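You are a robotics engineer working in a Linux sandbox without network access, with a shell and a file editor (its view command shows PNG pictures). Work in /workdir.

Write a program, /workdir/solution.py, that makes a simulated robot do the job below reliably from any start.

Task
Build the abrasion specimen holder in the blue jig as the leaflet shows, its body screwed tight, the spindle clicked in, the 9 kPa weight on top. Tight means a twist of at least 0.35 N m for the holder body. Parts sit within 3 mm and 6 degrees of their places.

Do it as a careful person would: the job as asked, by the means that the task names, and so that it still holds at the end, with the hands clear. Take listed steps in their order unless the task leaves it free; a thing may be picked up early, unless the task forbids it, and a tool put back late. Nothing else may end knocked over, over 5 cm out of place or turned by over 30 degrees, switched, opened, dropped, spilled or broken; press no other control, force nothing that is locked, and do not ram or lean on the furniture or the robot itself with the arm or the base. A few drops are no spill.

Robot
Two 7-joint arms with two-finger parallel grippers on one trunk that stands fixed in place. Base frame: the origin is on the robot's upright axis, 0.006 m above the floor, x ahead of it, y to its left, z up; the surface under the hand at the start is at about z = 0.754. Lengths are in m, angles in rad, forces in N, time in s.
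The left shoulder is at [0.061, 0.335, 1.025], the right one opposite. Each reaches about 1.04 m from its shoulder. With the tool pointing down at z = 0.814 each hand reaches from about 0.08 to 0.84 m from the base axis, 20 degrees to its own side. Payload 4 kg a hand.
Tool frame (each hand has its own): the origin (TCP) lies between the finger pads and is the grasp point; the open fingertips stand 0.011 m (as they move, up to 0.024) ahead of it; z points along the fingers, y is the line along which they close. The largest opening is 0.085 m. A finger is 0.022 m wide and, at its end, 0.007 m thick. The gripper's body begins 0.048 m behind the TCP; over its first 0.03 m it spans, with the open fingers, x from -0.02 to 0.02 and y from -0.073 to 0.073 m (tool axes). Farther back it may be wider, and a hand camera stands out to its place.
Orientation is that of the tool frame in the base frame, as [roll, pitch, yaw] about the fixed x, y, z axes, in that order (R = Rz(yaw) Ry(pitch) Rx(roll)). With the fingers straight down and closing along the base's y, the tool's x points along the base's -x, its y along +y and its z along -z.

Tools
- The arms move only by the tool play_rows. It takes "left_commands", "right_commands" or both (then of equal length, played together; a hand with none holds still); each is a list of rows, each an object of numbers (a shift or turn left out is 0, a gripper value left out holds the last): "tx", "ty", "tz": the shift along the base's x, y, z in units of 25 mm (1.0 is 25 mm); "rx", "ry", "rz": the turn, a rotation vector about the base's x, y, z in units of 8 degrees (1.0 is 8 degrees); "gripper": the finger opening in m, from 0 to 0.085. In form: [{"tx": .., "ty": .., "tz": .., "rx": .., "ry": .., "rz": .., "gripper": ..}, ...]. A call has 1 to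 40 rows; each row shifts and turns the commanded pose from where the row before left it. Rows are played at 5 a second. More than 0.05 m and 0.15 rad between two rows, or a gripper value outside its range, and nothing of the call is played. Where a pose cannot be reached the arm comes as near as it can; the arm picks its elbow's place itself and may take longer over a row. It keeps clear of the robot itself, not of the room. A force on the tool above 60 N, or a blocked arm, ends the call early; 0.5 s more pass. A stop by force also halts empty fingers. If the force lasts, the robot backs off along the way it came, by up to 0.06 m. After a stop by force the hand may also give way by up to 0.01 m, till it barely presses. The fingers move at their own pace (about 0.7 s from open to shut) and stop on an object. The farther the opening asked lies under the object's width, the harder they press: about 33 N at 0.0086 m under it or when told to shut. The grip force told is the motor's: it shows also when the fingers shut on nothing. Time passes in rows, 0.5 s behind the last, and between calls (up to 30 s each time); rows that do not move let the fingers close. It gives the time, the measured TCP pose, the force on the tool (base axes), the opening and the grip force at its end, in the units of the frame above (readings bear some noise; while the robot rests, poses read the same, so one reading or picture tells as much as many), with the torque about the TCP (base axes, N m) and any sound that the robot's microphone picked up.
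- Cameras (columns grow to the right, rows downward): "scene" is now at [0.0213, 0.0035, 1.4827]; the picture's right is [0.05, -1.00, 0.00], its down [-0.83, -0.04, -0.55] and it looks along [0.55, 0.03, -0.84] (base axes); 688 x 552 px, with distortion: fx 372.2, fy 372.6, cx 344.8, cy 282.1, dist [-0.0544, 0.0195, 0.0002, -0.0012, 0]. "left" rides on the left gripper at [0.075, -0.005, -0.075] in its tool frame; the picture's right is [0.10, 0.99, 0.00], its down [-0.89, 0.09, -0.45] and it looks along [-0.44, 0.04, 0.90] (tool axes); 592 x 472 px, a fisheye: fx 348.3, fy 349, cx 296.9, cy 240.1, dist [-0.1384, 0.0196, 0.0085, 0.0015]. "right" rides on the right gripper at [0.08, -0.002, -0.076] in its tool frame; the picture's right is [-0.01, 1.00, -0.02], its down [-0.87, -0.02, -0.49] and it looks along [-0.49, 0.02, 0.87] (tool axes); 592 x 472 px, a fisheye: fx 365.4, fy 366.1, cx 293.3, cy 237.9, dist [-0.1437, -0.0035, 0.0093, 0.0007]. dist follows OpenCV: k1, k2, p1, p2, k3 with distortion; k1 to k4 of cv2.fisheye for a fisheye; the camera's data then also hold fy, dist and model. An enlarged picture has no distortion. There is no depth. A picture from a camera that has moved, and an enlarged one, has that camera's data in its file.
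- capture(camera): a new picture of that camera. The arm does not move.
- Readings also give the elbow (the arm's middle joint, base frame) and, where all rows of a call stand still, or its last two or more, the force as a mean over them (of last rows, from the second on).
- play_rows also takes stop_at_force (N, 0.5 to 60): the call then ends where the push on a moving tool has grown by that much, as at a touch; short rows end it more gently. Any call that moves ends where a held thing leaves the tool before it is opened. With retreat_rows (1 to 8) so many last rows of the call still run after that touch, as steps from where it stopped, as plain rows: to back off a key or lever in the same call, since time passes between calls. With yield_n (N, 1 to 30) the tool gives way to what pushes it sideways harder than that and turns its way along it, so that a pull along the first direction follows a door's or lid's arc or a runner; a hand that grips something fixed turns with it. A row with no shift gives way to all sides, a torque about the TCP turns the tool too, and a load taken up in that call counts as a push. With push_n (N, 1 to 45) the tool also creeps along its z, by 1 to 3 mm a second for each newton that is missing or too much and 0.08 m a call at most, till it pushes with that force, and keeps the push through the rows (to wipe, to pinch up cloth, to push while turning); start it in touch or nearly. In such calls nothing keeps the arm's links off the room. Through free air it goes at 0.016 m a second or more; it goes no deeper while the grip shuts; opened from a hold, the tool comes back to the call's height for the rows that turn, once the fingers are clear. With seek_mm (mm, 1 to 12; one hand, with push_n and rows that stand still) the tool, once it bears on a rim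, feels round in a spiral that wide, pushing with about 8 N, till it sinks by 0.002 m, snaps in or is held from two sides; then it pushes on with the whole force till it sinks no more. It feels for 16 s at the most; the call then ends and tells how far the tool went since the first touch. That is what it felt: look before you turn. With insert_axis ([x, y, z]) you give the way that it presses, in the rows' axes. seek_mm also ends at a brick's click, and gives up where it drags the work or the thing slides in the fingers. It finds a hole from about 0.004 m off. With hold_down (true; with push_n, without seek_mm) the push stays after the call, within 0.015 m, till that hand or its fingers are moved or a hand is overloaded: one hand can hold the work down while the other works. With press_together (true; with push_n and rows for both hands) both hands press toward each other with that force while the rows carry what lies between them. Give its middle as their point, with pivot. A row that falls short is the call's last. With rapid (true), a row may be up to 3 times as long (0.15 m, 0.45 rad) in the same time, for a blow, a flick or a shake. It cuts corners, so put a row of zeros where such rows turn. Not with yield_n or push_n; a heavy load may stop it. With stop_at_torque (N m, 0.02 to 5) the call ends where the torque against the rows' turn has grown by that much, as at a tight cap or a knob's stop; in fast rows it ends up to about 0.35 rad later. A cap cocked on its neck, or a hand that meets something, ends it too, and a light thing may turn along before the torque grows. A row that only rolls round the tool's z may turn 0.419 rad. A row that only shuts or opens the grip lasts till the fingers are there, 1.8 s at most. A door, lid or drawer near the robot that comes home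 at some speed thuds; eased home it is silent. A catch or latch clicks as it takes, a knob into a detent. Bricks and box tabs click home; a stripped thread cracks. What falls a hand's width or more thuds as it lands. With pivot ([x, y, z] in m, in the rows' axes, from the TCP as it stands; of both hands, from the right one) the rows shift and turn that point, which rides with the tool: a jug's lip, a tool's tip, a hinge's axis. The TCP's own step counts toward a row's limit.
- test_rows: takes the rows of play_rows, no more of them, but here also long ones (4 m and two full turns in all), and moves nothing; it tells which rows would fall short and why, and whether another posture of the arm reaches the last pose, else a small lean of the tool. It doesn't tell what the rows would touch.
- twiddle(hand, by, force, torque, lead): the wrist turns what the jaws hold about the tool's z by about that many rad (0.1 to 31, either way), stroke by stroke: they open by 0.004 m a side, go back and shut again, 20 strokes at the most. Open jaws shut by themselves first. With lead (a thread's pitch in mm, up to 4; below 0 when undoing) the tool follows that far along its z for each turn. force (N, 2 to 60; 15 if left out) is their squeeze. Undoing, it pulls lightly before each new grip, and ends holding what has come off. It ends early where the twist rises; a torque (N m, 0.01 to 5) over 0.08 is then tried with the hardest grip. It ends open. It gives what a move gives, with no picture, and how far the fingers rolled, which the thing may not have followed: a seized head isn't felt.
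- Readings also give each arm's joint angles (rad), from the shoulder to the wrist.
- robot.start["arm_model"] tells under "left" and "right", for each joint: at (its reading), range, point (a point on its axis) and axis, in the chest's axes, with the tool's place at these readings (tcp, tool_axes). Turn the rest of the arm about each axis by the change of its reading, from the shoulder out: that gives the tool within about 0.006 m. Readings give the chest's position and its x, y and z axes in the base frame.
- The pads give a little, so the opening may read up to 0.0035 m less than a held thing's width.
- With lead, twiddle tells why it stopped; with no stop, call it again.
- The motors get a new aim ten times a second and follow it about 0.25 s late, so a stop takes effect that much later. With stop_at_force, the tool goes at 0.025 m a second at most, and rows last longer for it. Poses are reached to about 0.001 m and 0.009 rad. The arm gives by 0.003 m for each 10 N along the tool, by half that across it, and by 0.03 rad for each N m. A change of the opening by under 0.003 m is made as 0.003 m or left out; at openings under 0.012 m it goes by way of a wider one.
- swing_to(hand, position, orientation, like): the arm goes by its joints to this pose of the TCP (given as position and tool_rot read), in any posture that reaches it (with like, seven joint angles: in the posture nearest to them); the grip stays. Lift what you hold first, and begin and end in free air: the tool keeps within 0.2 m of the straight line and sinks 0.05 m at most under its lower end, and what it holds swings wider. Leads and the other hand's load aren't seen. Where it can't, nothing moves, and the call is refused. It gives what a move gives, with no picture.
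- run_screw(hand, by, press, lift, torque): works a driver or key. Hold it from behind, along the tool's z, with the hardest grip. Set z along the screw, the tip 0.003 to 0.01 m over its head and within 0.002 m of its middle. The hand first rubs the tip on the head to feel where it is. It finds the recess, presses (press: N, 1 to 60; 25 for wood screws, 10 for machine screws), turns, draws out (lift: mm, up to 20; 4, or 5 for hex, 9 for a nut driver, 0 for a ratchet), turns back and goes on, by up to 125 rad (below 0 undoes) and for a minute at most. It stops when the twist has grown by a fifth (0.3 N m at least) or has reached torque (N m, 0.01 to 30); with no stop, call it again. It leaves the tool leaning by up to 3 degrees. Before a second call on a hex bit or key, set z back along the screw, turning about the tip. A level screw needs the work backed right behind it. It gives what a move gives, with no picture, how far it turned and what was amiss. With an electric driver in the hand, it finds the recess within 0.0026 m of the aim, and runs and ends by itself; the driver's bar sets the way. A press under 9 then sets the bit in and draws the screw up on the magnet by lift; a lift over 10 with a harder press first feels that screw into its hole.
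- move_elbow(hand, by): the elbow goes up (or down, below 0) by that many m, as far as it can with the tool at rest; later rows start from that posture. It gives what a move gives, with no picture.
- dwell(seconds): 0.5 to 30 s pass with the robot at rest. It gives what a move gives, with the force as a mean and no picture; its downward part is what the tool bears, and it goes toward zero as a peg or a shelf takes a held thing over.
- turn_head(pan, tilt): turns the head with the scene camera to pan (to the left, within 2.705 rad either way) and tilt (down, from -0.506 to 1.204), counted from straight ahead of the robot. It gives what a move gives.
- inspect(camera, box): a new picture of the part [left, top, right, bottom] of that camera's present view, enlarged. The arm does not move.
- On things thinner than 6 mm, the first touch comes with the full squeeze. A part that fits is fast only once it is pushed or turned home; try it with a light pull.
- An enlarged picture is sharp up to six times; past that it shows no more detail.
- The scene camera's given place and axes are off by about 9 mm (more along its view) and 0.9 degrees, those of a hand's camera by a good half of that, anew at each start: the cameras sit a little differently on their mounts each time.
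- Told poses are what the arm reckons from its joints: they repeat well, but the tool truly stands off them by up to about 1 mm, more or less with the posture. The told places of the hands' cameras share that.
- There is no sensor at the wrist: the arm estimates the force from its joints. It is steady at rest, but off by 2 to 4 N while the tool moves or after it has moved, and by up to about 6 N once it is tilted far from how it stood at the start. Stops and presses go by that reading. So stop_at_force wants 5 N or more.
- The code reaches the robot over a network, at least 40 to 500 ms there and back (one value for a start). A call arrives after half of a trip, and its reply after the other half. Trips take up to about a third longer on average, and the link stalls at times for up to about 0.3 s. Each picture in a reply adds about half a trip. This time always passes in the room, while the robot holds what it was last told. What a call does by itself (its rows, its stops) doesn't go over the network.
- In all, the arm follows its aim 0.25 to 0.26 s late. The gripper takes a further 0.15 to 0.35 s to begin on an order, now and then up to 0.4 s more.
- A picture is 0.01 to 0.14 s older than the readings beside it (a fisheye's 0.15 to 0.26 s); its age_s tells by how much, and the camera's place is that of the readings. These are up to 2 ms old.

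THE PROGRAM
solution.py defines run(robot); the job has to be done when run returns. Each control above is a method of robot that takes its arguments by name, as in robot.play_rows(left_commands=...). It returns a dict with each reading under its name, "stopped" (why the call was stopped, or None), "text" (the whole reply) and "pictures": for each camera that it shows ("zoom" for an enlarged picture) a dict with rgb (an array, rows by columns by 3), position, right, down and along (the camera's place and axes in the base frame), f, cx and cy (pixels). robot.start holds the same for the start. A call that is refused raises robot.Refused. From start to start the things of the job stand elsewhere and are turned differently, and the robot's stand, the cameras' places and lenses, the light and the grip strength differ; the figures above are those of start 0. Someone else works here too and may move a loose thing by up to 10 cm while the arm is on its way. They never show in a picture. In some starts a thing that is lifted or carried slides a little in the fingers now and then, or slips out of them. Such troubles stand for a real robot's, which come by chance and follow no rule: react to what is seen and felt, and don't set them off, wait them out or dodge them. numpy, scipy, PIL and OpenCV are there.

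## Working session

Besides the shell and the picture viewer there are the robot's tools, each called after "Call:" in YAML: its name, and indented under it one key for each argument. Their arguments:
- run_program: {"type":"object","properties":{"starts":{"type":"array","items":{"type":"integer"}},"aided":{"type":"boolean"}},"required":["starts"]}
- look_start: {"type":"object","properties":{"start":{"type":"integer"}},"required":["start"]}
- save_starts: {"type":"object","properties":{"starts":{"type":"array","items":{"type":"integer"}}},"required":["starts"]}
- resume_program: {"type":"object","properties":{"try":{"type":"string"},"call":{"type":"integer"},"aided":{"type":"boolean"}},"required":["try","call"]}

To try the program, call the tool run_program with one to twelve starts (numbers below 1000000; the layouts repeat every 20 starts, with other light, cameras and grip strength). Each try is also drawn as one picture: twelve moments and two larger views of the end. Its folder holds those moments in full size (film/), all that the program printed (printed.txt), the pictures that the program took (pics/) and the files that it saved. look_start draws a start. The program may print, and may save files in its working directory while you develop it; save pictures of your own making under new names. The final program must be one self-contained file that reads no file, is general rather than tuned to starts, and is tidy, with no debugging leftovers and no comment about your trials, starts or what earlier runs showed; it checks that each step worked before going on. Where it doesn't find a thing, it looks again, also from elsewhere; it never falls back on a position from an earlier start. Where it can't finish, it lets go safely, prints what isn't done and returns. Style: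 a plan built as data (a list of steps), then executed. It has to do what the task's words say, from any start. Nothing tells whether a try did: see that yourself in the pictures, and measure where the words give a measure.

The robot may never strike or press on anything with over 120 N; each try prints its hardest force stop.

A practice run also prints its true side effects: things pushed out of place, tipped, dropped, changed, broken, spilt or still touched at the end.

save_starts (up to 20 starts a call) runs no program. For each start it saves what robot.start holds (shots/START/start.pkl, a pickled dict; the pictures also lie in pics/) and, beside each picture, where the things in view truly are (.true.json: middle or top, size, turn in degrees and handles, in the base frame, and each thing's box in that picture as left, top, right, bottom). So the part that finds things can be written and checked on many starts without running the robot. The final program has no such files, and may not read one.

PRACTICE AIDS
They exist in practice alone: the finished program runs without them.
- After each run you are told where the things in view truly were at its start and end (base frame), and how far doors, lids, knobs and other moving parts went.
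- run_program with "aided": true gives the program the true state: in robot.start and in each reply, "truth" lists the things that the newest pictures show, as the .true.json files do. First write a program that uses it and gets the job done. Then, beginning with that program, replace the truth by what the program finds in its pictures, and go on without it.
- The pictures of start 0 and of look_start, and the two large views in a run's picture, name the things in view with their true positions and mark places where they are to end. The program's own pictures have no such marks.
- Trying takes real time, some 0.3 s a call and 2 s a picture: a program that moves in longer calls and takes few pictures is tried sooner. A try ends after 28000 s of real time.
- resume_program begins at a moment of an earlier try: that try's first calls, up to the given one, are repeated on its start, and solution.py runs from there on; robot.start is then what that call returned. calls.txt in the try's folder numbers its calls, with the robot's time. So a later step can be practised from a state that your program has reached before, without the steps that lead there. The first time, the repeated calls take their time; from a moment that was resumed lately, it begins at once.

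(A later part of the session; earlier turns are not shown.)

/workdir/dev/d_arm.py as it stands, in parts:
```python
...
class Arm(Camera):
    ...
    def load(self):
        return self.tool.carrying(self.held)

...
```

Call:
run_program:
  starts: [20141,31762,48203,55924,61485,73306,84667,92028,103389,114750,126111,137472]

```text
start 20141: the program ran to its end; ended at 587 s after 398 calls; force stops 0; side effects: none; picture: runs/052_start20141/film.png
truly, at the start (base frame, m): clamp ring middle [0.603, -0.068, 0.699], turned -11.0 degrees; cloth specimen middle [0.49, 0.122, 0.715], turned -85.0 degrees; foam disc middle [0.485, 0.183, 0.716], turned -85.0 degrees; brass insert middle [0.494, -0.222, 0.703], turned -42.0 degrees; thin loading weight middle [0.427, -0.06, 0.701], turned 118.0 degrees; holder body middle [0.392, 0.211, 0.71], turned 109.0 degrees; holder spindle middle [0.51, 0.064, 0.755], turned -109.0 degrees; reagent jar middle [0.656, 0.118, 0.753], turned -123.0 degrees; disc stand middle [0.489, 0.133, 0.705], turned -85.0 degrees; label middle [0.56, 0.423, 0.763], turned -101.0 degrees; label feeder middle [0.601, 0.415, 0.726], turned -101.0 degrees; thick loading weight middle [0.35, -0.326, 0.705], turned -70.0 degrees; leaflet middle [0.802, -0.182, 0.819], turned -112.0 degrees
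truly, at the end (base frame, m): clamp ring middle [0.493, -0.095, 0.709], turned -43.0 degrees; thin loading weight middle [0.494, -0.095, 0.82], turned 98.0 degrees; holder body middle [0.493, -0.095, 0.731], turned -139.0 degrees; holder spindle middle [0.493, -0.095, 0.79], turned -121.0 degrees; label middle [0.56, 0.423, 0.763], turned -101.0 degrees; thick loading weight middle [0.35, -0.326, 0.705], turned -70.0 degrees; label feeder middle [0.601, 0.415, 0.726], turned -101.0 degrees
truly, parts that move: blue mailer right inner wall turns from 90 (shut) to 0 (open) degrees: 0 at the start, 0 to 0 on the way, 0 at the end; blue mailer right wall top turns from 90 (shut) to 0 (open) degrees: 0 at the start, 0 to 0 on the way, 0 at the end; blue mailer right outer wall turns from 90 (shut) to 0 (open) degrees: -0 at the start, -0 to -0 on the way, -0 at the end; blue mailer right front ear turns from 90 (shut) to 0 (open) degrees: -0 at the start, -0 to -0 on the way, -0 at the end
The holder is built.

start 31762: the program ran to its end; ended at 579 s after 386 calls; force stops 0; side effects: none; picture: runs/052_start31762/film.png
truly, at the start (base frame, m): clamp ring middle [0.257, 0.02, 0.835], turned 139.0 degrees; cloth specimen middle [0.447, 0.183, 0.852], turned -79.0 degrees; foam disc middle [0.434, 0.245, 0.853], turned -79.0 degrees; brass insert middle [0.297, -0.084, 0.839], turned -25.0 degrees; thin loading weight middle [0.407, -0.152, 0.837], turned -60.0 degrees; holder body middle [0.344, 0.289, 0.846], turned -141.0 degrees; holder spindle middle [0.437, 0.114, 0.892], turned 10.0 degrees; disc stand middle [0.444, 0.194, 0.842], turned -79.0 degrees; thick loading weight middle [0.301, -0.278, 0.842], turned -60.0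 degrees; lab beaker middle [0.47, -0.375, 0.876], turned 148.0 degrees; leaflet middle [0.721, -0.028, 0.967], turned -98.0 degrees; label middle [0.499, 0.532, 0.905], turned -100.0 degrees; label feeder middle [0.544, 0.524, 0.865], turned -100.0 degrees
truly, at the end (base frame, m): clamp ring middle [0.438, -0.026, 0.846], turned 139.0 degrees; thin loading weight middle [0.438, -0.026, 0.96], turned -70.0 degrees; holder body middle [0.438, -0.026, 0.868], turned -96.0 degrees; holder spindle middle [0.438, -0.026, 0.929], turned 0.0 degrees; label middle [0.499, 0.532, 0.905], turned -100.0 degrees; lab beaker middle [0.47, -0.375, 0.876], turned 148.0 degrees; label feeder middle [0.544, 0.524, 0.865], turned -100.0 degrees; thick loading weight middle [0.301, -0.278, 0.842], turned -60.0 degrees; disc stand middle [0.444, 0.194, 0.842], turned -79.0 degrees
The holder is built.

start 48203: the program ran to its end; ended at 572 s after 389 calls; force stops 0; side effects: none; picture: runs/052_start48203/film.png
truly, at the start (base frame, m): clamp ring middle [0.518, 0.033, 0.703], turned -66.0 degrees; cloth specimen middle [0.625, 0.107, 0.718], turned -108.0 degrees; foam disc middle [0.645, 0.17, 0.719], turned -108.0 degrees; brass insert middle [0.368, -0.268, 0.707], turned -12.0 degrees; thin loading weight middle [0.432, -0.163, 0.704], turned -125.0 degrees; holder body middle [0.503, -0.258, 0.713], turned 96.0 degrees; holder spindle middle [0.609, 0.057, 0.76], turned -108.0 degrees; label middle [0.513, 0.398, 0.767], turned -89.0 degrees; thick loading weight middle [0.471, -0.345, 0.71], turned -115.0 degrees; label feeder middle [0.555, 0.399, 0.731], turned -89.0 degrees; conical flask middle [0.671, -0.357, 0.765], turned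 27.0 degrees; disc stand middle [0.629, 0.119, 0.709], turned -108.0 degrees; blue mailer right lid wing middle [0.53, 0.506, 0.696], turned to 0.0 degrees (shut 90.0, open 0.0); blue mailer right back ear middle [0.456, 0.542, 0.696], turned to 0.0 degrees (shut 90.0, open 0.0); reagent jar middle [0.836, 0.351, 0.757], turned -34.0 degrees
truly, at the end (base frame, m): clamp ring middle [0.556, -0.097, 0.712], turned -90.0 degrees; thin loading weight middle [0.556, -0.097, 0.816], turned -135.0 degrees; holder body middle [0.556, -0.097, 0.733], turned -112.0 degrees; holder spindle middle [0.556, -0.097, 0.788], turned -118.0 degrees; label middle [0.513, 0.398, 0.767], turned -89.0 degrees; blue mailer right inner wall middle [0.349, 0.524, 0.696], turned to 0.0 degrees (shut 90.0, open 0.0); blue mailer right wall top middle [0.366, 0.551, 0.696], turned to 0.0 degrees (shut 90.0, open 0.0); thick loading weight middle [0.471, -0.345, 0.71], turned -115.0 degrees; label feeder middle [0.555, 0.399, 0.731], turned -89.0 degrees; blue mailer right outer wall middle [0.383, 0.578, 0.696], turned to -0.0 degrees (shut 90.0, open 0.0); blue mailer right back ear middle [0.456, 0.542, 0.696], turned to 0.0 degrees (shut 90.0, open 0.0); blue mailer right lid wing middle [0.53, 0.506, 0.696], turned to 0.0 degrees (shut 90.0, open 0.0); blue mailer right front ear middle [0.321, 0.629, 0.696], turned to -0.0 degrees (shut 90.0, open 0.0)
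truly, parts that move: blue mailer right lid wing turns from 90 (shut) to 0 (open) degrees: 0 at the start, 0 to 0 on the way, 0 at the end; blue mailer right back ear turns from 90 (shut) to 0 (open) degrees: 0 at the start, 0 to 0 on the way, 0 at the end; blue mailer right inner wall turns from 90 (shut) to 0 (open) degrees: 0 at the start, 0 to 0 on the way, 0 at the end; blue mailer right wall top turns from 90 (shut) to 0 (open) degrees: 0 at the start, 0 to 0 on the way, 0 at the end; blue mailer right outer wall turns from 90 (shut) to 0 (open) degrees: -0 at the start, -0 to -0 on the way, -0 at the end; blue mailer right front ear turns from 90 (shut) to 0 (open) degrees: -0 at the start, -0 to -0 on the way, -0 at the end; blue mailer tuck flap turns from 90 (shut) to 0 (open) degrees: -0 at the start, -0 to -0 on the way, -0 at the end; blue mailer lid turns from 90 (shut) to 0 (open) degrees: -0 at the start, -0 to -0 on the way, -0 at the end
The holder is built.

start 55924: the program ran to its end; ended at 785 s after 479 calls; force stops 0; side effects: none; picture: runs/052_start55924/film.png
truly, at the start (base frame, m): clamp ring middle [0.652, -0.232, 0.765], turned 38.0 degrees; cloth specimen middle [0.575, 0.051, 0.781], turned -120.0 degrees; foam disc middle [0.608, 0.108, 0.782], turned -120.0 degrees; brass insert middle [0.787, -0.342, 0.769], turned -71.0 degrees; thin loading weight middle [0.656, 0.237, 0.767], turned 119.0 degrees; holder body middle [0.588, -0.081, 0.776], turned -41.0 degrees; holder spindle middle [0.549, 0.007, 0.824], turned -114.0 degrees; label middle [0.627, 0.382, 0.834], turned -84.0 degrees; disc stand middle [0.581, 0.062, 0.771], turned -120.0 degrees; label feeder middle [0.671, 0.387, 0.795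], turned -84.0 degrees; blue mailer right inner wall middle [0.48, 0.527, 0.758], turned to 0.0 degrees (shut 90.0, open 0.0); blue mailer right wall top middle [0.487, 0.56, 0.758], turned to 0.0 degrees (shut 90.0, open 0.0); blue mailer right outer wall middle [0.493, 0.594, 0.758], turned to -0.0 degrees (shut 90.0, open 0.0); blue mailer right back ear middle [0.579, 0.587, 0.758], turned to 0.0 degrees (shut 90.0, open 0.0); thick loading weight middle [0.654, -0.383, 0.772], turned -106.0 degrees
truly, at the end (base frame, m): clamp ring middle [0.713, -0.124, 0.775], turned 96.0 degrees; thin loading weight middle [0.714, -0.124, 0.883], turned 137.0 degrees; holder body middle [0.713, -0.124, 0.796], turned 75.0 degrees; holder spindle middle [0.713, -0.124, 0.854], turned -146.0 degrees; blue mailer right inner wall middle [0.48, 0.527, 0.758], turned to 0.0 degrees (shut 90.0, open 0.0); label middle [0.627, 0.382, 0.834], turned -84.0 degrees; blue mailer right wall top middle [0.487, 0.56, 0.758], turned to 0.0 degrees (shut 90.0, open 0.0); blue mailer right front ear middle [0.411, 0.619, 0.758], turned to -0.0 degrees (shut 90.0, open 0.0); blue mailer right outer wall middle [0.493, 0.594, 0.758], turned to -0.0 degrees (shut 90.0, open 0.0)
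truly, parts that move: blue mailer right inner wall turns from 90 (shut) to 0 (open) degrees: 0 at the start, 0 to 0 on the way, 0 at the end; blue mailer right wall top turns from 90 (shut) to 0 (open) degrees: 0 at the start, 0 to 0 on the way, 0 at the end; blue mailer right outer wall turns from 90 (shut) to 0 (open) degrees: -0 at the start, -0 to -0 on the way, -0 at the end; blue mailer right back ear turns from 90 (shut) to 0 (open) degrees: 0 at the start, 0 to 0 on the way, 0 at the end; blue mailer right front ear turns from 90 (shut) to 0 (open) degrees: -0 at the start, -0 to -0 on the way, -0 at the end; blue mailer right lid wing turns from 90 (shut) to 0 (open) degrees: 0 at the start, 0 to 0 on the way, 0 at the end
While trying to set the brass insert on the foam: the brass insert is not where it was seen.
Still to do: set the brass insert on the foam.
While trying to set the brass insert on the foam: stopped in row 3 (right hand): the held thing left the tool; the commanded pose is now the measured one.
Still to do: set the brass insert on the foam.
The holder is built.

start 61485: the program ran to its end; ended at 736 s after 436 calls; force stops 0; side effects: none; picture: runs/052_start61485/film.png
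truly, at the start (base frame, m): clamp ring middle [0.412, 0.021, 0.73], turned -14.0 degrees; cloth specimen middle [0.668, 0.043, 0.745], turned -97.0 degrees; foam disc middle [0.676, 0.102, 0.746], turned -97.0 degrees; brass insert middle [0.379, -0.082, 0.734], turned 108.0 degrees; thin loading weight middle [0.626, -0.262, 0.732], turned -102.0 degrees; holder body middle [0.646, -0.081, 0.74], turned -16.0 degrees; holder spindle middle [0.64, -0.012, 0.78], turned -80.0 degrees; thick loading weight middle [0.448, -0.335, 0.737], turned -44.0 degrees; label middle [0.573, 0.348, 0.794], turned -96.0 degrees; disc stand middle [0.67, 0.054, 0.736], turned -97.0 degrees; leaflet middle [0.835, -0.168, 0.849], turned -101.0 degrees; label feeder middle [0.614, 0.344, 0.758], turned -96.0 degrees
truly, at the end (base frame, m): clamp ring middle [0.556, -0.114, 0.739], turned -38.0 degrees; thin loading weight middle [0.556, -0.114, 0.839], turned -72.0 degrees; holder body middle [0.556, -0.114, 0.759], turned -40.0 degrees; holder spindle middle [0.556, -0.114, 0.812], turned -79.0 degrees; label middle [0.573, 0.348, 0.794], turned -96.0 degrees; thick loading weight middle [0.448, -0.335, 0.737], turned -44.0 degrees; blue mailer right inner wall middle [0.452, 0.519, 0.723], turned to 0.0 degrees (shut 90.0, open 0.0); blue mailer right wall top middle [0.475, 0.54, 0.723], turned to 0.0 degrees (shut 90.0, open 0.0); blue mailer right outer wall middle [0.498, 0.562, 0.723], turned to -0.0 degrees (shut 90.0, open 0.0); blue mailer right front ear middle [0.45, 0.625, 0.723], turned to -0.0 degrees (shut 90.0, open 0.0)
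truly, parts that move: blue mailer right inner wall turns from 90 (shut) to 0 (open) degrees: 0 at the start, 0 to 0 on the way, 0 at the end; blue mailer right wall top turns from 90 (shut) to 0 (open) degrees: 0 at the start, 0 to 0 on the way, 0 at the end; blue mailer right outer wall turns from 90 (shut) to 0 (open) degrees: -0 at the start, -0 to -0 on the way, -0 at the end; blue mailer right front ear turns from 90 (shut) to 0 (open) degrees: -0 at the start, -0 to -0 on the way, -0 at the end; blue mailer right lid wing turns from 90 (shut) to 0 (open) degrees: 0 at the start, 0 to 0 on the way, 0 at the end; blue mailer right back ear turns from 90 (shut) to 0 (open) degrees: 0 at the start, 0 to 0 on the way, 0 at the end; blue mailer tuck flap turns from 90 (shut) to 0 (open) degrees: -0 at the start, -0 to -0 on the way, -0 at the end; blue mailer lid turns from 90 (shut) to 0 (open) degrees: -0 at the start, -0 to -0 on the way, -0 at the end
While trying to put the 9 kPa weight on the spindle: stopped in row 4 (right hand): the held thing left the tool; the commanded pose is now the measured one.
Still to do: put the 9 kPa weight on the spindle.
The holder is built.

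start 73306: the program ran to its end; ended at 561 s after 397 calls; force stops 0; side effects: none; picture: runs/052_start73306/film.png
truly, at the start (base frame, m): clamp ring middle [0.267, 0.023, 0.658], turned 25.0 degrees; cloth specimen middle [0.333, 0.234, 0.673], turned -67.0 degrees; foam disc middle [0.309, 0.289, 0.674], turned -67.0 degrees; brass insert middle [0.215, 0.244, 0.662], turned -118.0 degrees; thin loading weight middle [0.263, 0.101, 0.66], turned 162.0 degrees; holder body middle [0.487, 0.119, 0.668], turned 167.0 degrees; holder spindle middle [0.351, 0.191, 0.713], turned -46.0 degrees; conical flask middle [0.528, 0.51, 0.717], turned 45.0 degrees; thick loading weight middle [0.348, -0.116, 0.664], turned -128.0 degrees; label middle [0.319, 0.507, 0.719], turned -83.0 degrees; label feeder middle [0.359, 0.512, 0.685], turned -83.0 degrees; disc stand middle [0.328, 0.245, 0.664], turned -67.0 degrees; leaflet middle [0.658, 0.121, 0.772], turned -82.0 degrees; blue mailer right inner wall middle [0.392, 0.648, 0.651], turned to 0.0 degrees (shut 90.0, open 0.0); blue mailer right wall top middle [0.37, 0.669, 0.651], turned to 0.0 degrees (shut 90.0, open 0.0); leaflet middle [0.62, 0.818, 0.772], turned -83.0 degrees
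truly, at the end (base frame, m): clamp ring middle [0.403, 0.087, 0.668], turned 35.0 degrees; thin loading weight middle [0.403, 0.087, 0.767], turned 172.0 degrees; holder body middle [0.403, 0.087, 0.687], turned -89.0 degrees; holder spindle middle [0.403, 0.087, 0.74], turned -58.0 degrees; label middle [0.319, 0.507, 0.719], turned -83.0 degrees; label feeder middle [0.359, 0.512, 0.685], turned -83.0 degrees; conical flask middle [0.528, 0.51, 0.717], turned 45.0 degrees
truly, parts that move: blue mailer right inner wall turns from 90 (shut) to 0 (open) degrees: 0 at the start, 0 to 0 on the way, 0 at the end; blue mailer right wall top turns from 90 (shut) to 0 (open) degrees: 0 at the start, 0 to 0 on the way, 0 at the end; blue mailer right front ear turns from 90 (shut) to 0 (open) degrees: -0 at the start, -0 to -0 on the way, -0 at the end; blue mailer right outer wall turns from 90 (shut) to 0 (open) degrees: -0 at the start, -0 to -0 on the way, -0 at the end; blue mailer front wall turns from 90 (shut) to 0 (open) degrees: 0 at the start, 0 to 0 on the way, 0 at the end
The holder is built.

start 84667: the program ran to its end; ended at 622 s after 400 calls; force stops 0; side effects: none; picture: runs/052_start84667/film.png
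truly, at the start (base frame, m): clamp ring middle [0.636, -0.217, 0.685], turned -80.0 degrees; cloth specimen middle [0.592, 0.172, 0.7], turned -65.0 degrees; foam disc middle [0.565, 0.228, 0.701], turned -65.0 degrees; brass insert middle [0.398, 0.134, 0.689], turned 81.0 degrees; thin loading weight middle [0.659, 0.032, 0.687], turned 93.0 degrees; holder body middle [0.467, 0.108, 0.695], turned -43.0 degrees; holder spindle middle [0.595, 0.118, 0.736], turned -28.0 degrees; thick loading weight middle [0.533, -0.285, 0.691], turned -22.0 degrees; small spray bottle middle [0.793, -0.249, 0.782], turned 45.0 degrees; label middle [0.478, 0.441, 0.747], turned -82.0 degrees; label feeder middle [0.517, 0.447, 0.712], turned -82.0 degrees; disc stand middle [0.587, 0.182, 0.691], turned -65.0 degrees; steel wash pot middle [0.675, 0.42, 0.733], turned 38.0 degrees; leaflet middle [0.819, 0.07, 0.801], turned -90.0 degrees
truly, at the end (base frame, m): clamp ring middle [0.578, -0.048, 0.695], turned -83.0 degrees; thin loading weight middle [0.578, -0.048, 0.795], turned 73.0 degrees; holder body middle [0.578, -0.048, 0.714], turned -42.0 degrees; holder spindle middle [0.578, -0.048, 0.768], turned -36.0 degrees; label middle [0.478, 0.441, 0.747], turned -82.0 degrees; label feeder middle [0.517, 0.447, 0.712], turned -82.0 degrees
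truly, parts that move: blue mailer right inner wall turns from 90 (shut) to 0 (open) degrees: 0 at the start, 0 to 0 on the way, 0 at the end; blue mailer right wall top turns from 90 (shut) to 0 (open) degrees: 0 at the start, 0 to 0 on the way, 0 at the end; blue mailer right front ear turns from 90 (shut) to 0 (open) degrees: -0 at the start, -0 to -0 on the way, -0 at the end
The holder is built.

start 92028: the program ran to its end; ended at 708 s after 419 calls; force stops 0; side effects: none; picture: runs/052_start92028/film.png
truly, at the start (base frame, m): clamp ring middle [0.503, -0.249, 0.801], turned 51.0 degrees; cloth specimen middle [0.481, 0.074, 0.816], turned -133.0 degrees; foam disc middle [0.524, 0.12, 0.817], turned -133.0 degrees; brass insert middle [0.275, -0.328, 0.805], turned -91.0 degrees; thin loading weight middle [0.385, -0.227, 0.802], turned 133.0 degrees; holder body middle [0.34, 0.044, 0.811], turned 18.0 degrees; holder spindle middle [0.448, 0.038, 0.857], turned -133.0 degrees; lab bottle middle [0.438, -0.436, 0.866], turned 33.0 degrees; disc stand middle [0.489, 0.082, 0.807], turned -133.0 degrees; thick loading weight middle [0.355, -0.356, 0.807], turned -132.0 degrees; label middle [0.52, 0.395, 0.87], turned -99.0 degrees; leaflet middle [0.762, -0.114, 0.93], turned -109.0 degrees; label feeder middle [0.564, 0.388, 0.831], turned -99.0 degrees
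truly, at the end (base frame, m): clamp ring middle [0.47, -0.125, 0.81], turned 79.0 degrees; thin loading weight middle [0.47, -0.126, 0.913], turned 153.0 degrees; holder body middle [0.47, -0.125, 0.83], turned 173.0 degrees; holder spindle middle [0.47, -0.125, 0.885], turned -143.0 degrees; lab bottle middle [0.438, -0.436, 0.866], turned 33.0 degrees; label middle [0.52, 0.395, 0.87], turned -99.0 degrees; thick loading weight middle [0.355, -0.356, 0.807], turned -132.0 degrees; label feeder middle [0.564, 0.388, 0.831], turned -99.0 degrees; blue mailer right front ear middle [0.449, 0.618, 0.794], turned to -0.0 degrees (shut 90.0, open 0.0)
truly, parts that move: blue mailer right front ear turns from 90 (shut) to 0 (open) degrees: -0 at the start, -0 to -0 on the way, -0 at the end
While trying to set the holder body on the ring: the holder body is not where it was seen.
Still to do: set the holder body on the ring.
The holder is built.

start 103389: the program ran to its end; ended at 731 s after 430 calls; force stops 0; side effects: none; picture: runs/052_start103389/film.png
truly, at the start (base frame, m): clamp ring middle [0.375, 0.104, 0.726], turned 39.0 degrees; cloth specimen middle [0.563, -0.078, 0.74], turned -90.0 degrees; foam disc middle [0.563, -0.013, 0.741], turned -90.0 degrees; brass insert middle [0.321, -0.218, 0.73], turned 78.0 degrees; thin loading weight middle [0.35, -0.052, 0.728], turned -177.0 degrees; holder body middle [0.333, -0.133, 0.736], turned 48.0 degrees; holder spindle middle [0.544, -0.131, 0.774], turned -74.0 degrees; leaflet middle [0.743, -0.228, 0.845], turned -101.0 degrees; label middle [0.428, 0.305, 0.79], turned -92.0 degrees; disc stand middle [0.563, -0.066, 0.732], turned -90.0 degrees; label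 feeder middle [0.469, 0.304, 0.754], turned -92.0 degrees; steel wash pot middle [0.768, 0.143, 0.775], turned 31.0 degrees; thick loading weight middle [0.342, -0.361, 0.733], turned -129.0 degrees; blue mailer right front ear middle [0.437, 0.45, 0.72], turned to -0.0 degrees (shut 90.0, open 0.0)
truly, at the end (base frame, m): clamp ring middle [0.444, -0.144, 0.735], turned -33.0 degrees; thin loading weight middle [0.444, -0.144, 0.831], turned -177.0 degrees; holder body middle [0.444, -0.144, 0.754], turned -115.0 degrees; holder spindle middle [0.444, -0.144, 0.805], turned -74.0 degrees; label middle [0.428, 0.305, 0.79], turned -92.0 degrees; thick loading weight middle [0.342, -0.361, 0.733], turned -129.0 degrees; blue mailer front wall middle [0.351, 0.516, 0.72], turned to 0.0 degrees (shut 90.0, open 0.0); blue mailer right front ear middle [0.437, 0.45, 0.72], turned to -0.0 degrees (shut 90.0, open 0.0); label feeder middle [0.469, 0.304, 0.754], turned -92.0 degrees; blue mailer middle [0.4, 0.579, 0.72], turned -38.0 degrees; blue mailer right outer wall middle [0.493, 0.506, 0.72], turned to -0.0 degrees (shut 90.0, open 0.0); blue mailer right wall top middle [0.517, 0.487, 0.72], turned to 0.0 degrees (shut 90.0, open 0.0); blue mailer left front ear middle [0.266, 0.584, 0.72], turned to -0.0 degrees (shut 90.0, open 0.0); blue mailer right inner wall middle [0.542, 0.468, 0.72], turned to 0.0 degrees (shut 90.0, open 0.0); blue mailer left outer wall middle [0.307, 0.651, 0.72], turned to -0.0 degrees (shut 90.0, open 0.0); blue mailer back wall middle [0.449, 0.642, 0.72], turned to -0.0 degrees (shut 90.0, open 0.0)
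truly, parts that move: blue mailer right front ear turns from 90 (shut) to 0 (open) degrees: -0 at the start, -0 to -0 on the way, -0 at the end; blue mailer front wall turns from 90 (shut) to 0 (open) degrees: 0 at the start, 0 to 0 on the way, 0 at the end; blue mailer right outer wall turns from 90 (shut) to 0 (open) degrees: -0 at the start, -0 to -0 on the way, -0 at the end; blue mailer right wall top turns from 90 (shut) to 0 (open) degrees: 0 at the start, 0 to 0 on the way, 0 at the end; blue mailer left front ear turns from 90 (shut) to 0 (open) degrees: -0 at the start, -0 to -0 on the way, -0 at the end; blue mailer right inner wall turns from 90 (shut) to 0 (open) degrees: 0 at the start, 0 to 0 on the way, 0 at the end; blue mailer left outer wall turns from 90 (shut) to 0 (open) degrees: -0 at the start, -0 to -0 on the way, -0 at the end; blue mailer back wall turns from 90 (shut) to 0 (open) degrees: -0 at the start, -0 to -0 on the way, -0 at the end
The holder is built.

start 114750: the program ran to its end; ended at 735 s after 399 calls; force stops 0; side effects: none; picture: runs/052_start114750/film.png
truly, at the start (base frame, m): clamp ring middle [0.398, -0.009, 0.768], turned 168.0 degrees; cloth specimen middle [0.511, 0.237, 0.784], turned -88.0 degrees; foam disc middle [0.508, 0.303, 0.784], turned -88.0 degrees; brass insert middle [0.609, -0.184, 0.773], turned -96.0 degrees; thin loading weight middle [0.442, 0.364, 0.77], turned 66.0 degrees; holder body middle [0.557, 0.112, 0.779], turned -2.0 degrees; holder spindle middle [0.497, 0.173, 0.82], turned -29.0 degrees; label middle [0.476, 0.525, 0.832], turned -89.0 degrees; label feeder middle [0.517, 0.526, 0.796], turned -89.0 degrees; thick loading weight middle [0.433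, -0.211, 0.776], turned -148.0 degrees; blue mailer right inner wall middle [0.537, 0.65, 0.761], turned to 0.0 degrees (shut 90.0, open 0.0); blue mailer right wall top middle [0.525, 0.679, 0.761], turned to 0.0 degrees (shut 90.0, open 0.0); blue mailer right front ear middle [0.436, 0.684, 0.761], turned to -0.0 degrees (shut 90.0, open 0.0); disc stand middle [0.51, 0.249, 0.774], turned -88.0 degrees; blue mailer right outer wall middle [0.512, 0.708, 0.761], turned to -0.0 degrees (shut 90.0, open 0.0); conical flask middle [0.746, 0.418, 0.83], turned 172.0 degrees
truly, at the end (base frame, m): clamp ring middle [0.518, 0.028, 0.778], turned 149.0 degrees; thin loading weight middle [0.518, 0.028, 0.881], turned 47.0 degrees; holder body middle [0.518, 0.028, 0.798], turned -67.0 degrees; holder spindle middle [0.518, 0.028, 0.853], turned -50.0 degrees; label middle [0.476, 0.525, 0.832], turned -89.0 degrees; label feeder middle [0.517, 0.526, 0.796], turned -89.0 degrees
truly, parts that move: blue mailer right inner wall turns from 90 (shut) to 0 (open) degrees: 0 at the start, 0 to 0 on the way, 0 at the end; blue mailer right wall top turns from 90 (shut) to 0 (open) degrees: 0 at the start, 0 to 0 on the way, 0 at the end; blue mailer right front ear turns from 90 (shut) to 0 (open) degrees: -0 at the start, -0 to -0 on the way, -0 at the end; blue mailer right outer wall turns from 90 (shut) to 0 (open) degrees: -0 at the start, -0 to -0 on the way, -0 at the end; blue mailer right back ear turns from 90 (shut) to 0 (open) degrees: 0 at the start, 0 to 0 on the way, 0 at the end; blue mailer right lid wing turns from 90 (shut) to 0 (open) degrees: 0 at the start, 0 to 0 on the way, 0 at the end; blue mailer front wall turns from 90 (shut) to 0 (open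) degrees: -0 at the start, -0 to -0 on the way, -0 at the end; blue mailer back wall turns from 90 (shut) to 0 (open) degrees: -0 at the start, -0 to -0 on the way, -0 at the end
The holder is built.

start 126111: the program ran to its end; ended at 645 s after 439 calls; force stops 0; side effects: none; picture: runs/052_start126111/film.png
truly, at the start (base frame, m): clamp ring middle [0.312, -0.231, 0.671], turned 45.0 degrees; cloth specimen middle [0.495, -0.08, 0.685], turned -133.0 degrees; foam disc middle [0.535, -0.038, 0.686], turned -133.0 degrees; brass insert middle [0.304, -0.002, 0.675], turned 50.0 degrees; thin loading weight middle [0.379, -0.088, 0.672], turned 36.0 degrees; holder body middle [0.314, -0.383, 0.681], turned 174.0 degrees; holder spindle middle [0.465, -0.113, 0.724], turned -133.0 degrees; disc stand middle [0.503, -0.072, 0.676], turned -133.0 degrees; label middle [0.48, 0.254, 0.736], turned -105.0 degrees; label feeder middle [0.521, 0.243, 0.699], turned -105.0 degrees; reagent jar middle [0.661, -0.573, 0.726], turned -31.0 degrees; conical flask middle [0.67, 0.15, 0.733], turned -165.0 degrees; leaflet middle [0.678, -0.244, 0.791], turned -110.0 degrees; crease tester load arm middle [0.934, -0.441, 1.026], turned to 90.0 degrees (shut 0.0, open 90.0); thick loading weight middle [0.251, -0.431, 0.679], turned -76.0 degrees
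truly, at the end (base frame, m): clamp ring middle [0.388, -0.222, 0.68], turned 14.0 degrees; thin loading weight middle [0.388, -0.222, 0.777], turned 17.0 degrees; holder body middle [0.388, -0.222, 0.699], turned 166.0 degrees; holder spindle middle [0.388, -0.222, 0.751], turned -143.0 degrees; label middle [0.48, 0.254, 0.736], turned -105.0 degrees; thick loading weight middle [0.251, -0.431, 0.679], turned -76.0 degrees; blue mailer right front ear middle [0.47, 0.459, 0.664], turned to -0.0 degrees (shut 90.0, open 0.0); blue mailer front wall middle [0.424, 0.559, 0.664], turned to 0.0 degrees (shut 90.0, open 0.0)
truly, parts that move: crease tester load arm turns from 0 (shut) to 90 (open) degrees: 90 at the start, 90 to 90 on the way, 90 at the end; blue mailer right front ear turns from 90 (shut) to 0 (open) degrees: -0 at the start, -0 to -0 on the way, -0 at the end; blue mailer front wall turns from 90 (shut) to 0 (open) degrees: 0 at the start, 0 to 0 on the way, 0 at the end; blue mailer right inner wall turns from 90 (shut) to 0 (open) degrees: 0 at the start, 0 to 0 on the way, 0 at the end; blue mailer right wall top turns from 90 (shut) to 0 (open) degrees: 0 at the start, 0 to 0 on the way, 0 at the end
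The holder is built.

start 137472: the program ran to its end; ended at 927 s after 547 calls; force stops 0; side effects: none; picture: runs/052_start137472/film.png
truly, at the start (base frame, m): clamp ring middle [0.492, 0.084, 0.729], turned -48.0 degrees; cloth specimen middle [0.689, 0.102, 0.743], turned -79.0 degrees; foam disc middle [0.677, 0.163, 0.743], turned -79.0 degrees; brass insert middle [0.423, -0.07, 0.732], turned -24.0 degrees; thin loading weight middle [0.468, -0.147, 0.73], turned 2.0 degrees; holder body middle [0.687, -0.052, 0.738], turned -148.0 degrees; holder spindle middle [0.699, 0.053, 0.78], turned -79.0 degrees; reagent jar middle [0.597, -0.212, 0.782], turned -119.0 degrees; thick loading weight middle [0.476, -0.248, 0.735], turned -91.0 degrees; label middle [0.672, 0.388, 0.791], turned -104.0 degrees; leaflet middle [0.842, -0.101, 0.845], turned -101.0 degrees; label feeder middle [0.711, 0.378, 0.756], turned -104.0 degrees; disc stand middle [0.687, 0.113, 0.734], turned -79.0 degrees; blue mailer right inner wall middle [0.669, 0.506, 0.722], turned to 0.0 degrees (shut 90.0, open 0.0); water head tank middle [0.836, 0.274, 0.782], turned 41.0 degrees; blue mailer right wall top middle [0.68, 0.534, 0.722], turned to 0.0 degrees (shut 90.0, open 0.0)
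truly, at the end (base frame, m): clamp ring middle [0.593, -0.052, 0.737], turned -105.0 degrees; thin loading weight middle [0.593, -0.052, 0.831], turned 52.0 degrees; holder body middle [0.593, -0.052, 0.756], turned 52.0 degrees; holder spindle middle [0.593, -0.052, 0.806], turned -79.0 degrees; thick loading weight middle [0.476, -0.248, 0.735], turned -91.0 degrees; label middle [0.672, 0.388, 0.791], turned -104.0 degrees
truly, parts that move: blue mailer right inner wall turns from 90 (shut) to 0 (open) degrees: 0 at the start, 0 to 0 on the way, 0 at the end; blue mailer right wall top turns from 90 (shut) to 0 (open) degrees: 0 at the start, 0 to 0 on the way, 0 at the end; blue mailer right outer wall turns from 90 (shut) to 0 (open) degrees: -0 at the start, -0 to -0 on the way, -0 at the end; blue mailer right back ear turns from 90 (shut) to 0 (open) degrees: 0 at the start, 0 to 0 on the way, 0 at the end
While trying to lay the foam disc on the cloth: the foam disc hung askew between the fingers.
Still to do: lay the foam disc on the cloth.
While trying to lay the foam disc on the cloth: the foam disc hung askew between the fingers.
Still to do: lay the foam disc on the cloth.
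While trying to lay the foam disc on the cloth: the foam disc hung askew between the fingers.
Still to do: lay the foam disc on the cloth.
The holder is built.
```

```bash
cd /workdir; ls runs/052_start137472 runs/052_start137472/film; ls runs/052_start137472/pics | wc -l; ls runs/052_start137472/pics | tail -5; sed -n '1,3p' runs/052_start137472/calls.txt | cut -c1-200; grep -h -i "torque" runs/052_start137472/calls.txt | tail -3 | cut -c1-250; grep -il "crack" runs/052_*/*.txt
```

```text
runs/052_start137472:
calls.txt
film
film.png
pics
printed.txt
solution.py

runs/052_start137472/film:
00_0s.png
01_40s.png
02_88s.png
03_136s.png
04_199s.png
05_281s.png
06_397s.png
07_522s.png
08_621s.png
09_726s.png
10_874s.png
11_927s.png
354
578_zoom.png
581_zoom.json
581_zoom.png
586_zoom.json
586_zoom.png
1 1.6 s play_rows
2 10.4 s play_rows
3 12.1 s play_rows
```

```bash
cd /workdir && cat > tmp/fin.py <<'EOF'
import glob,json,cv2,numpy as np,sys
rows=[]
for d in sorted(glob.glob(f'runs/{sys.argv[1]}_start*'),key=lambda s:int(s.split('start')[1])):
    P=sorted(glob.glob(d+'/pics/*.png')); row=[]
    for a,b in zip(P,P[1:]+['scene']):
        if 'zoom' in a and 'scene' in b:
            j=json.load(open(a[:-3]+'json'))
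            row.append((a,np.array(j['position']),np.array(j['along'])))
    e,al=row[-1][1:]
    row=[r for r in row if np.hypot(*(r[1]-e)[:2])<0.22 and r[1][2]<e[2]+0.1]
    ims=[cv2.resize(cv2.imread(r[0]),(124,100),interpolation=cv2.INTER_AREA) for r in row][:11]
    cv2.putText(ims[0],d.split('start')[1],(2,12),0,0.45,(0,0,255),1)
    rows.append(np.hstack(ims+[np.zeros_like(ims[0])]*(11-len(ims))))
cv2.imwrite('tmp/a.png',np.vstack(rows))
EOF
python tmp/fin.py 052
```

```text
(no output)
```

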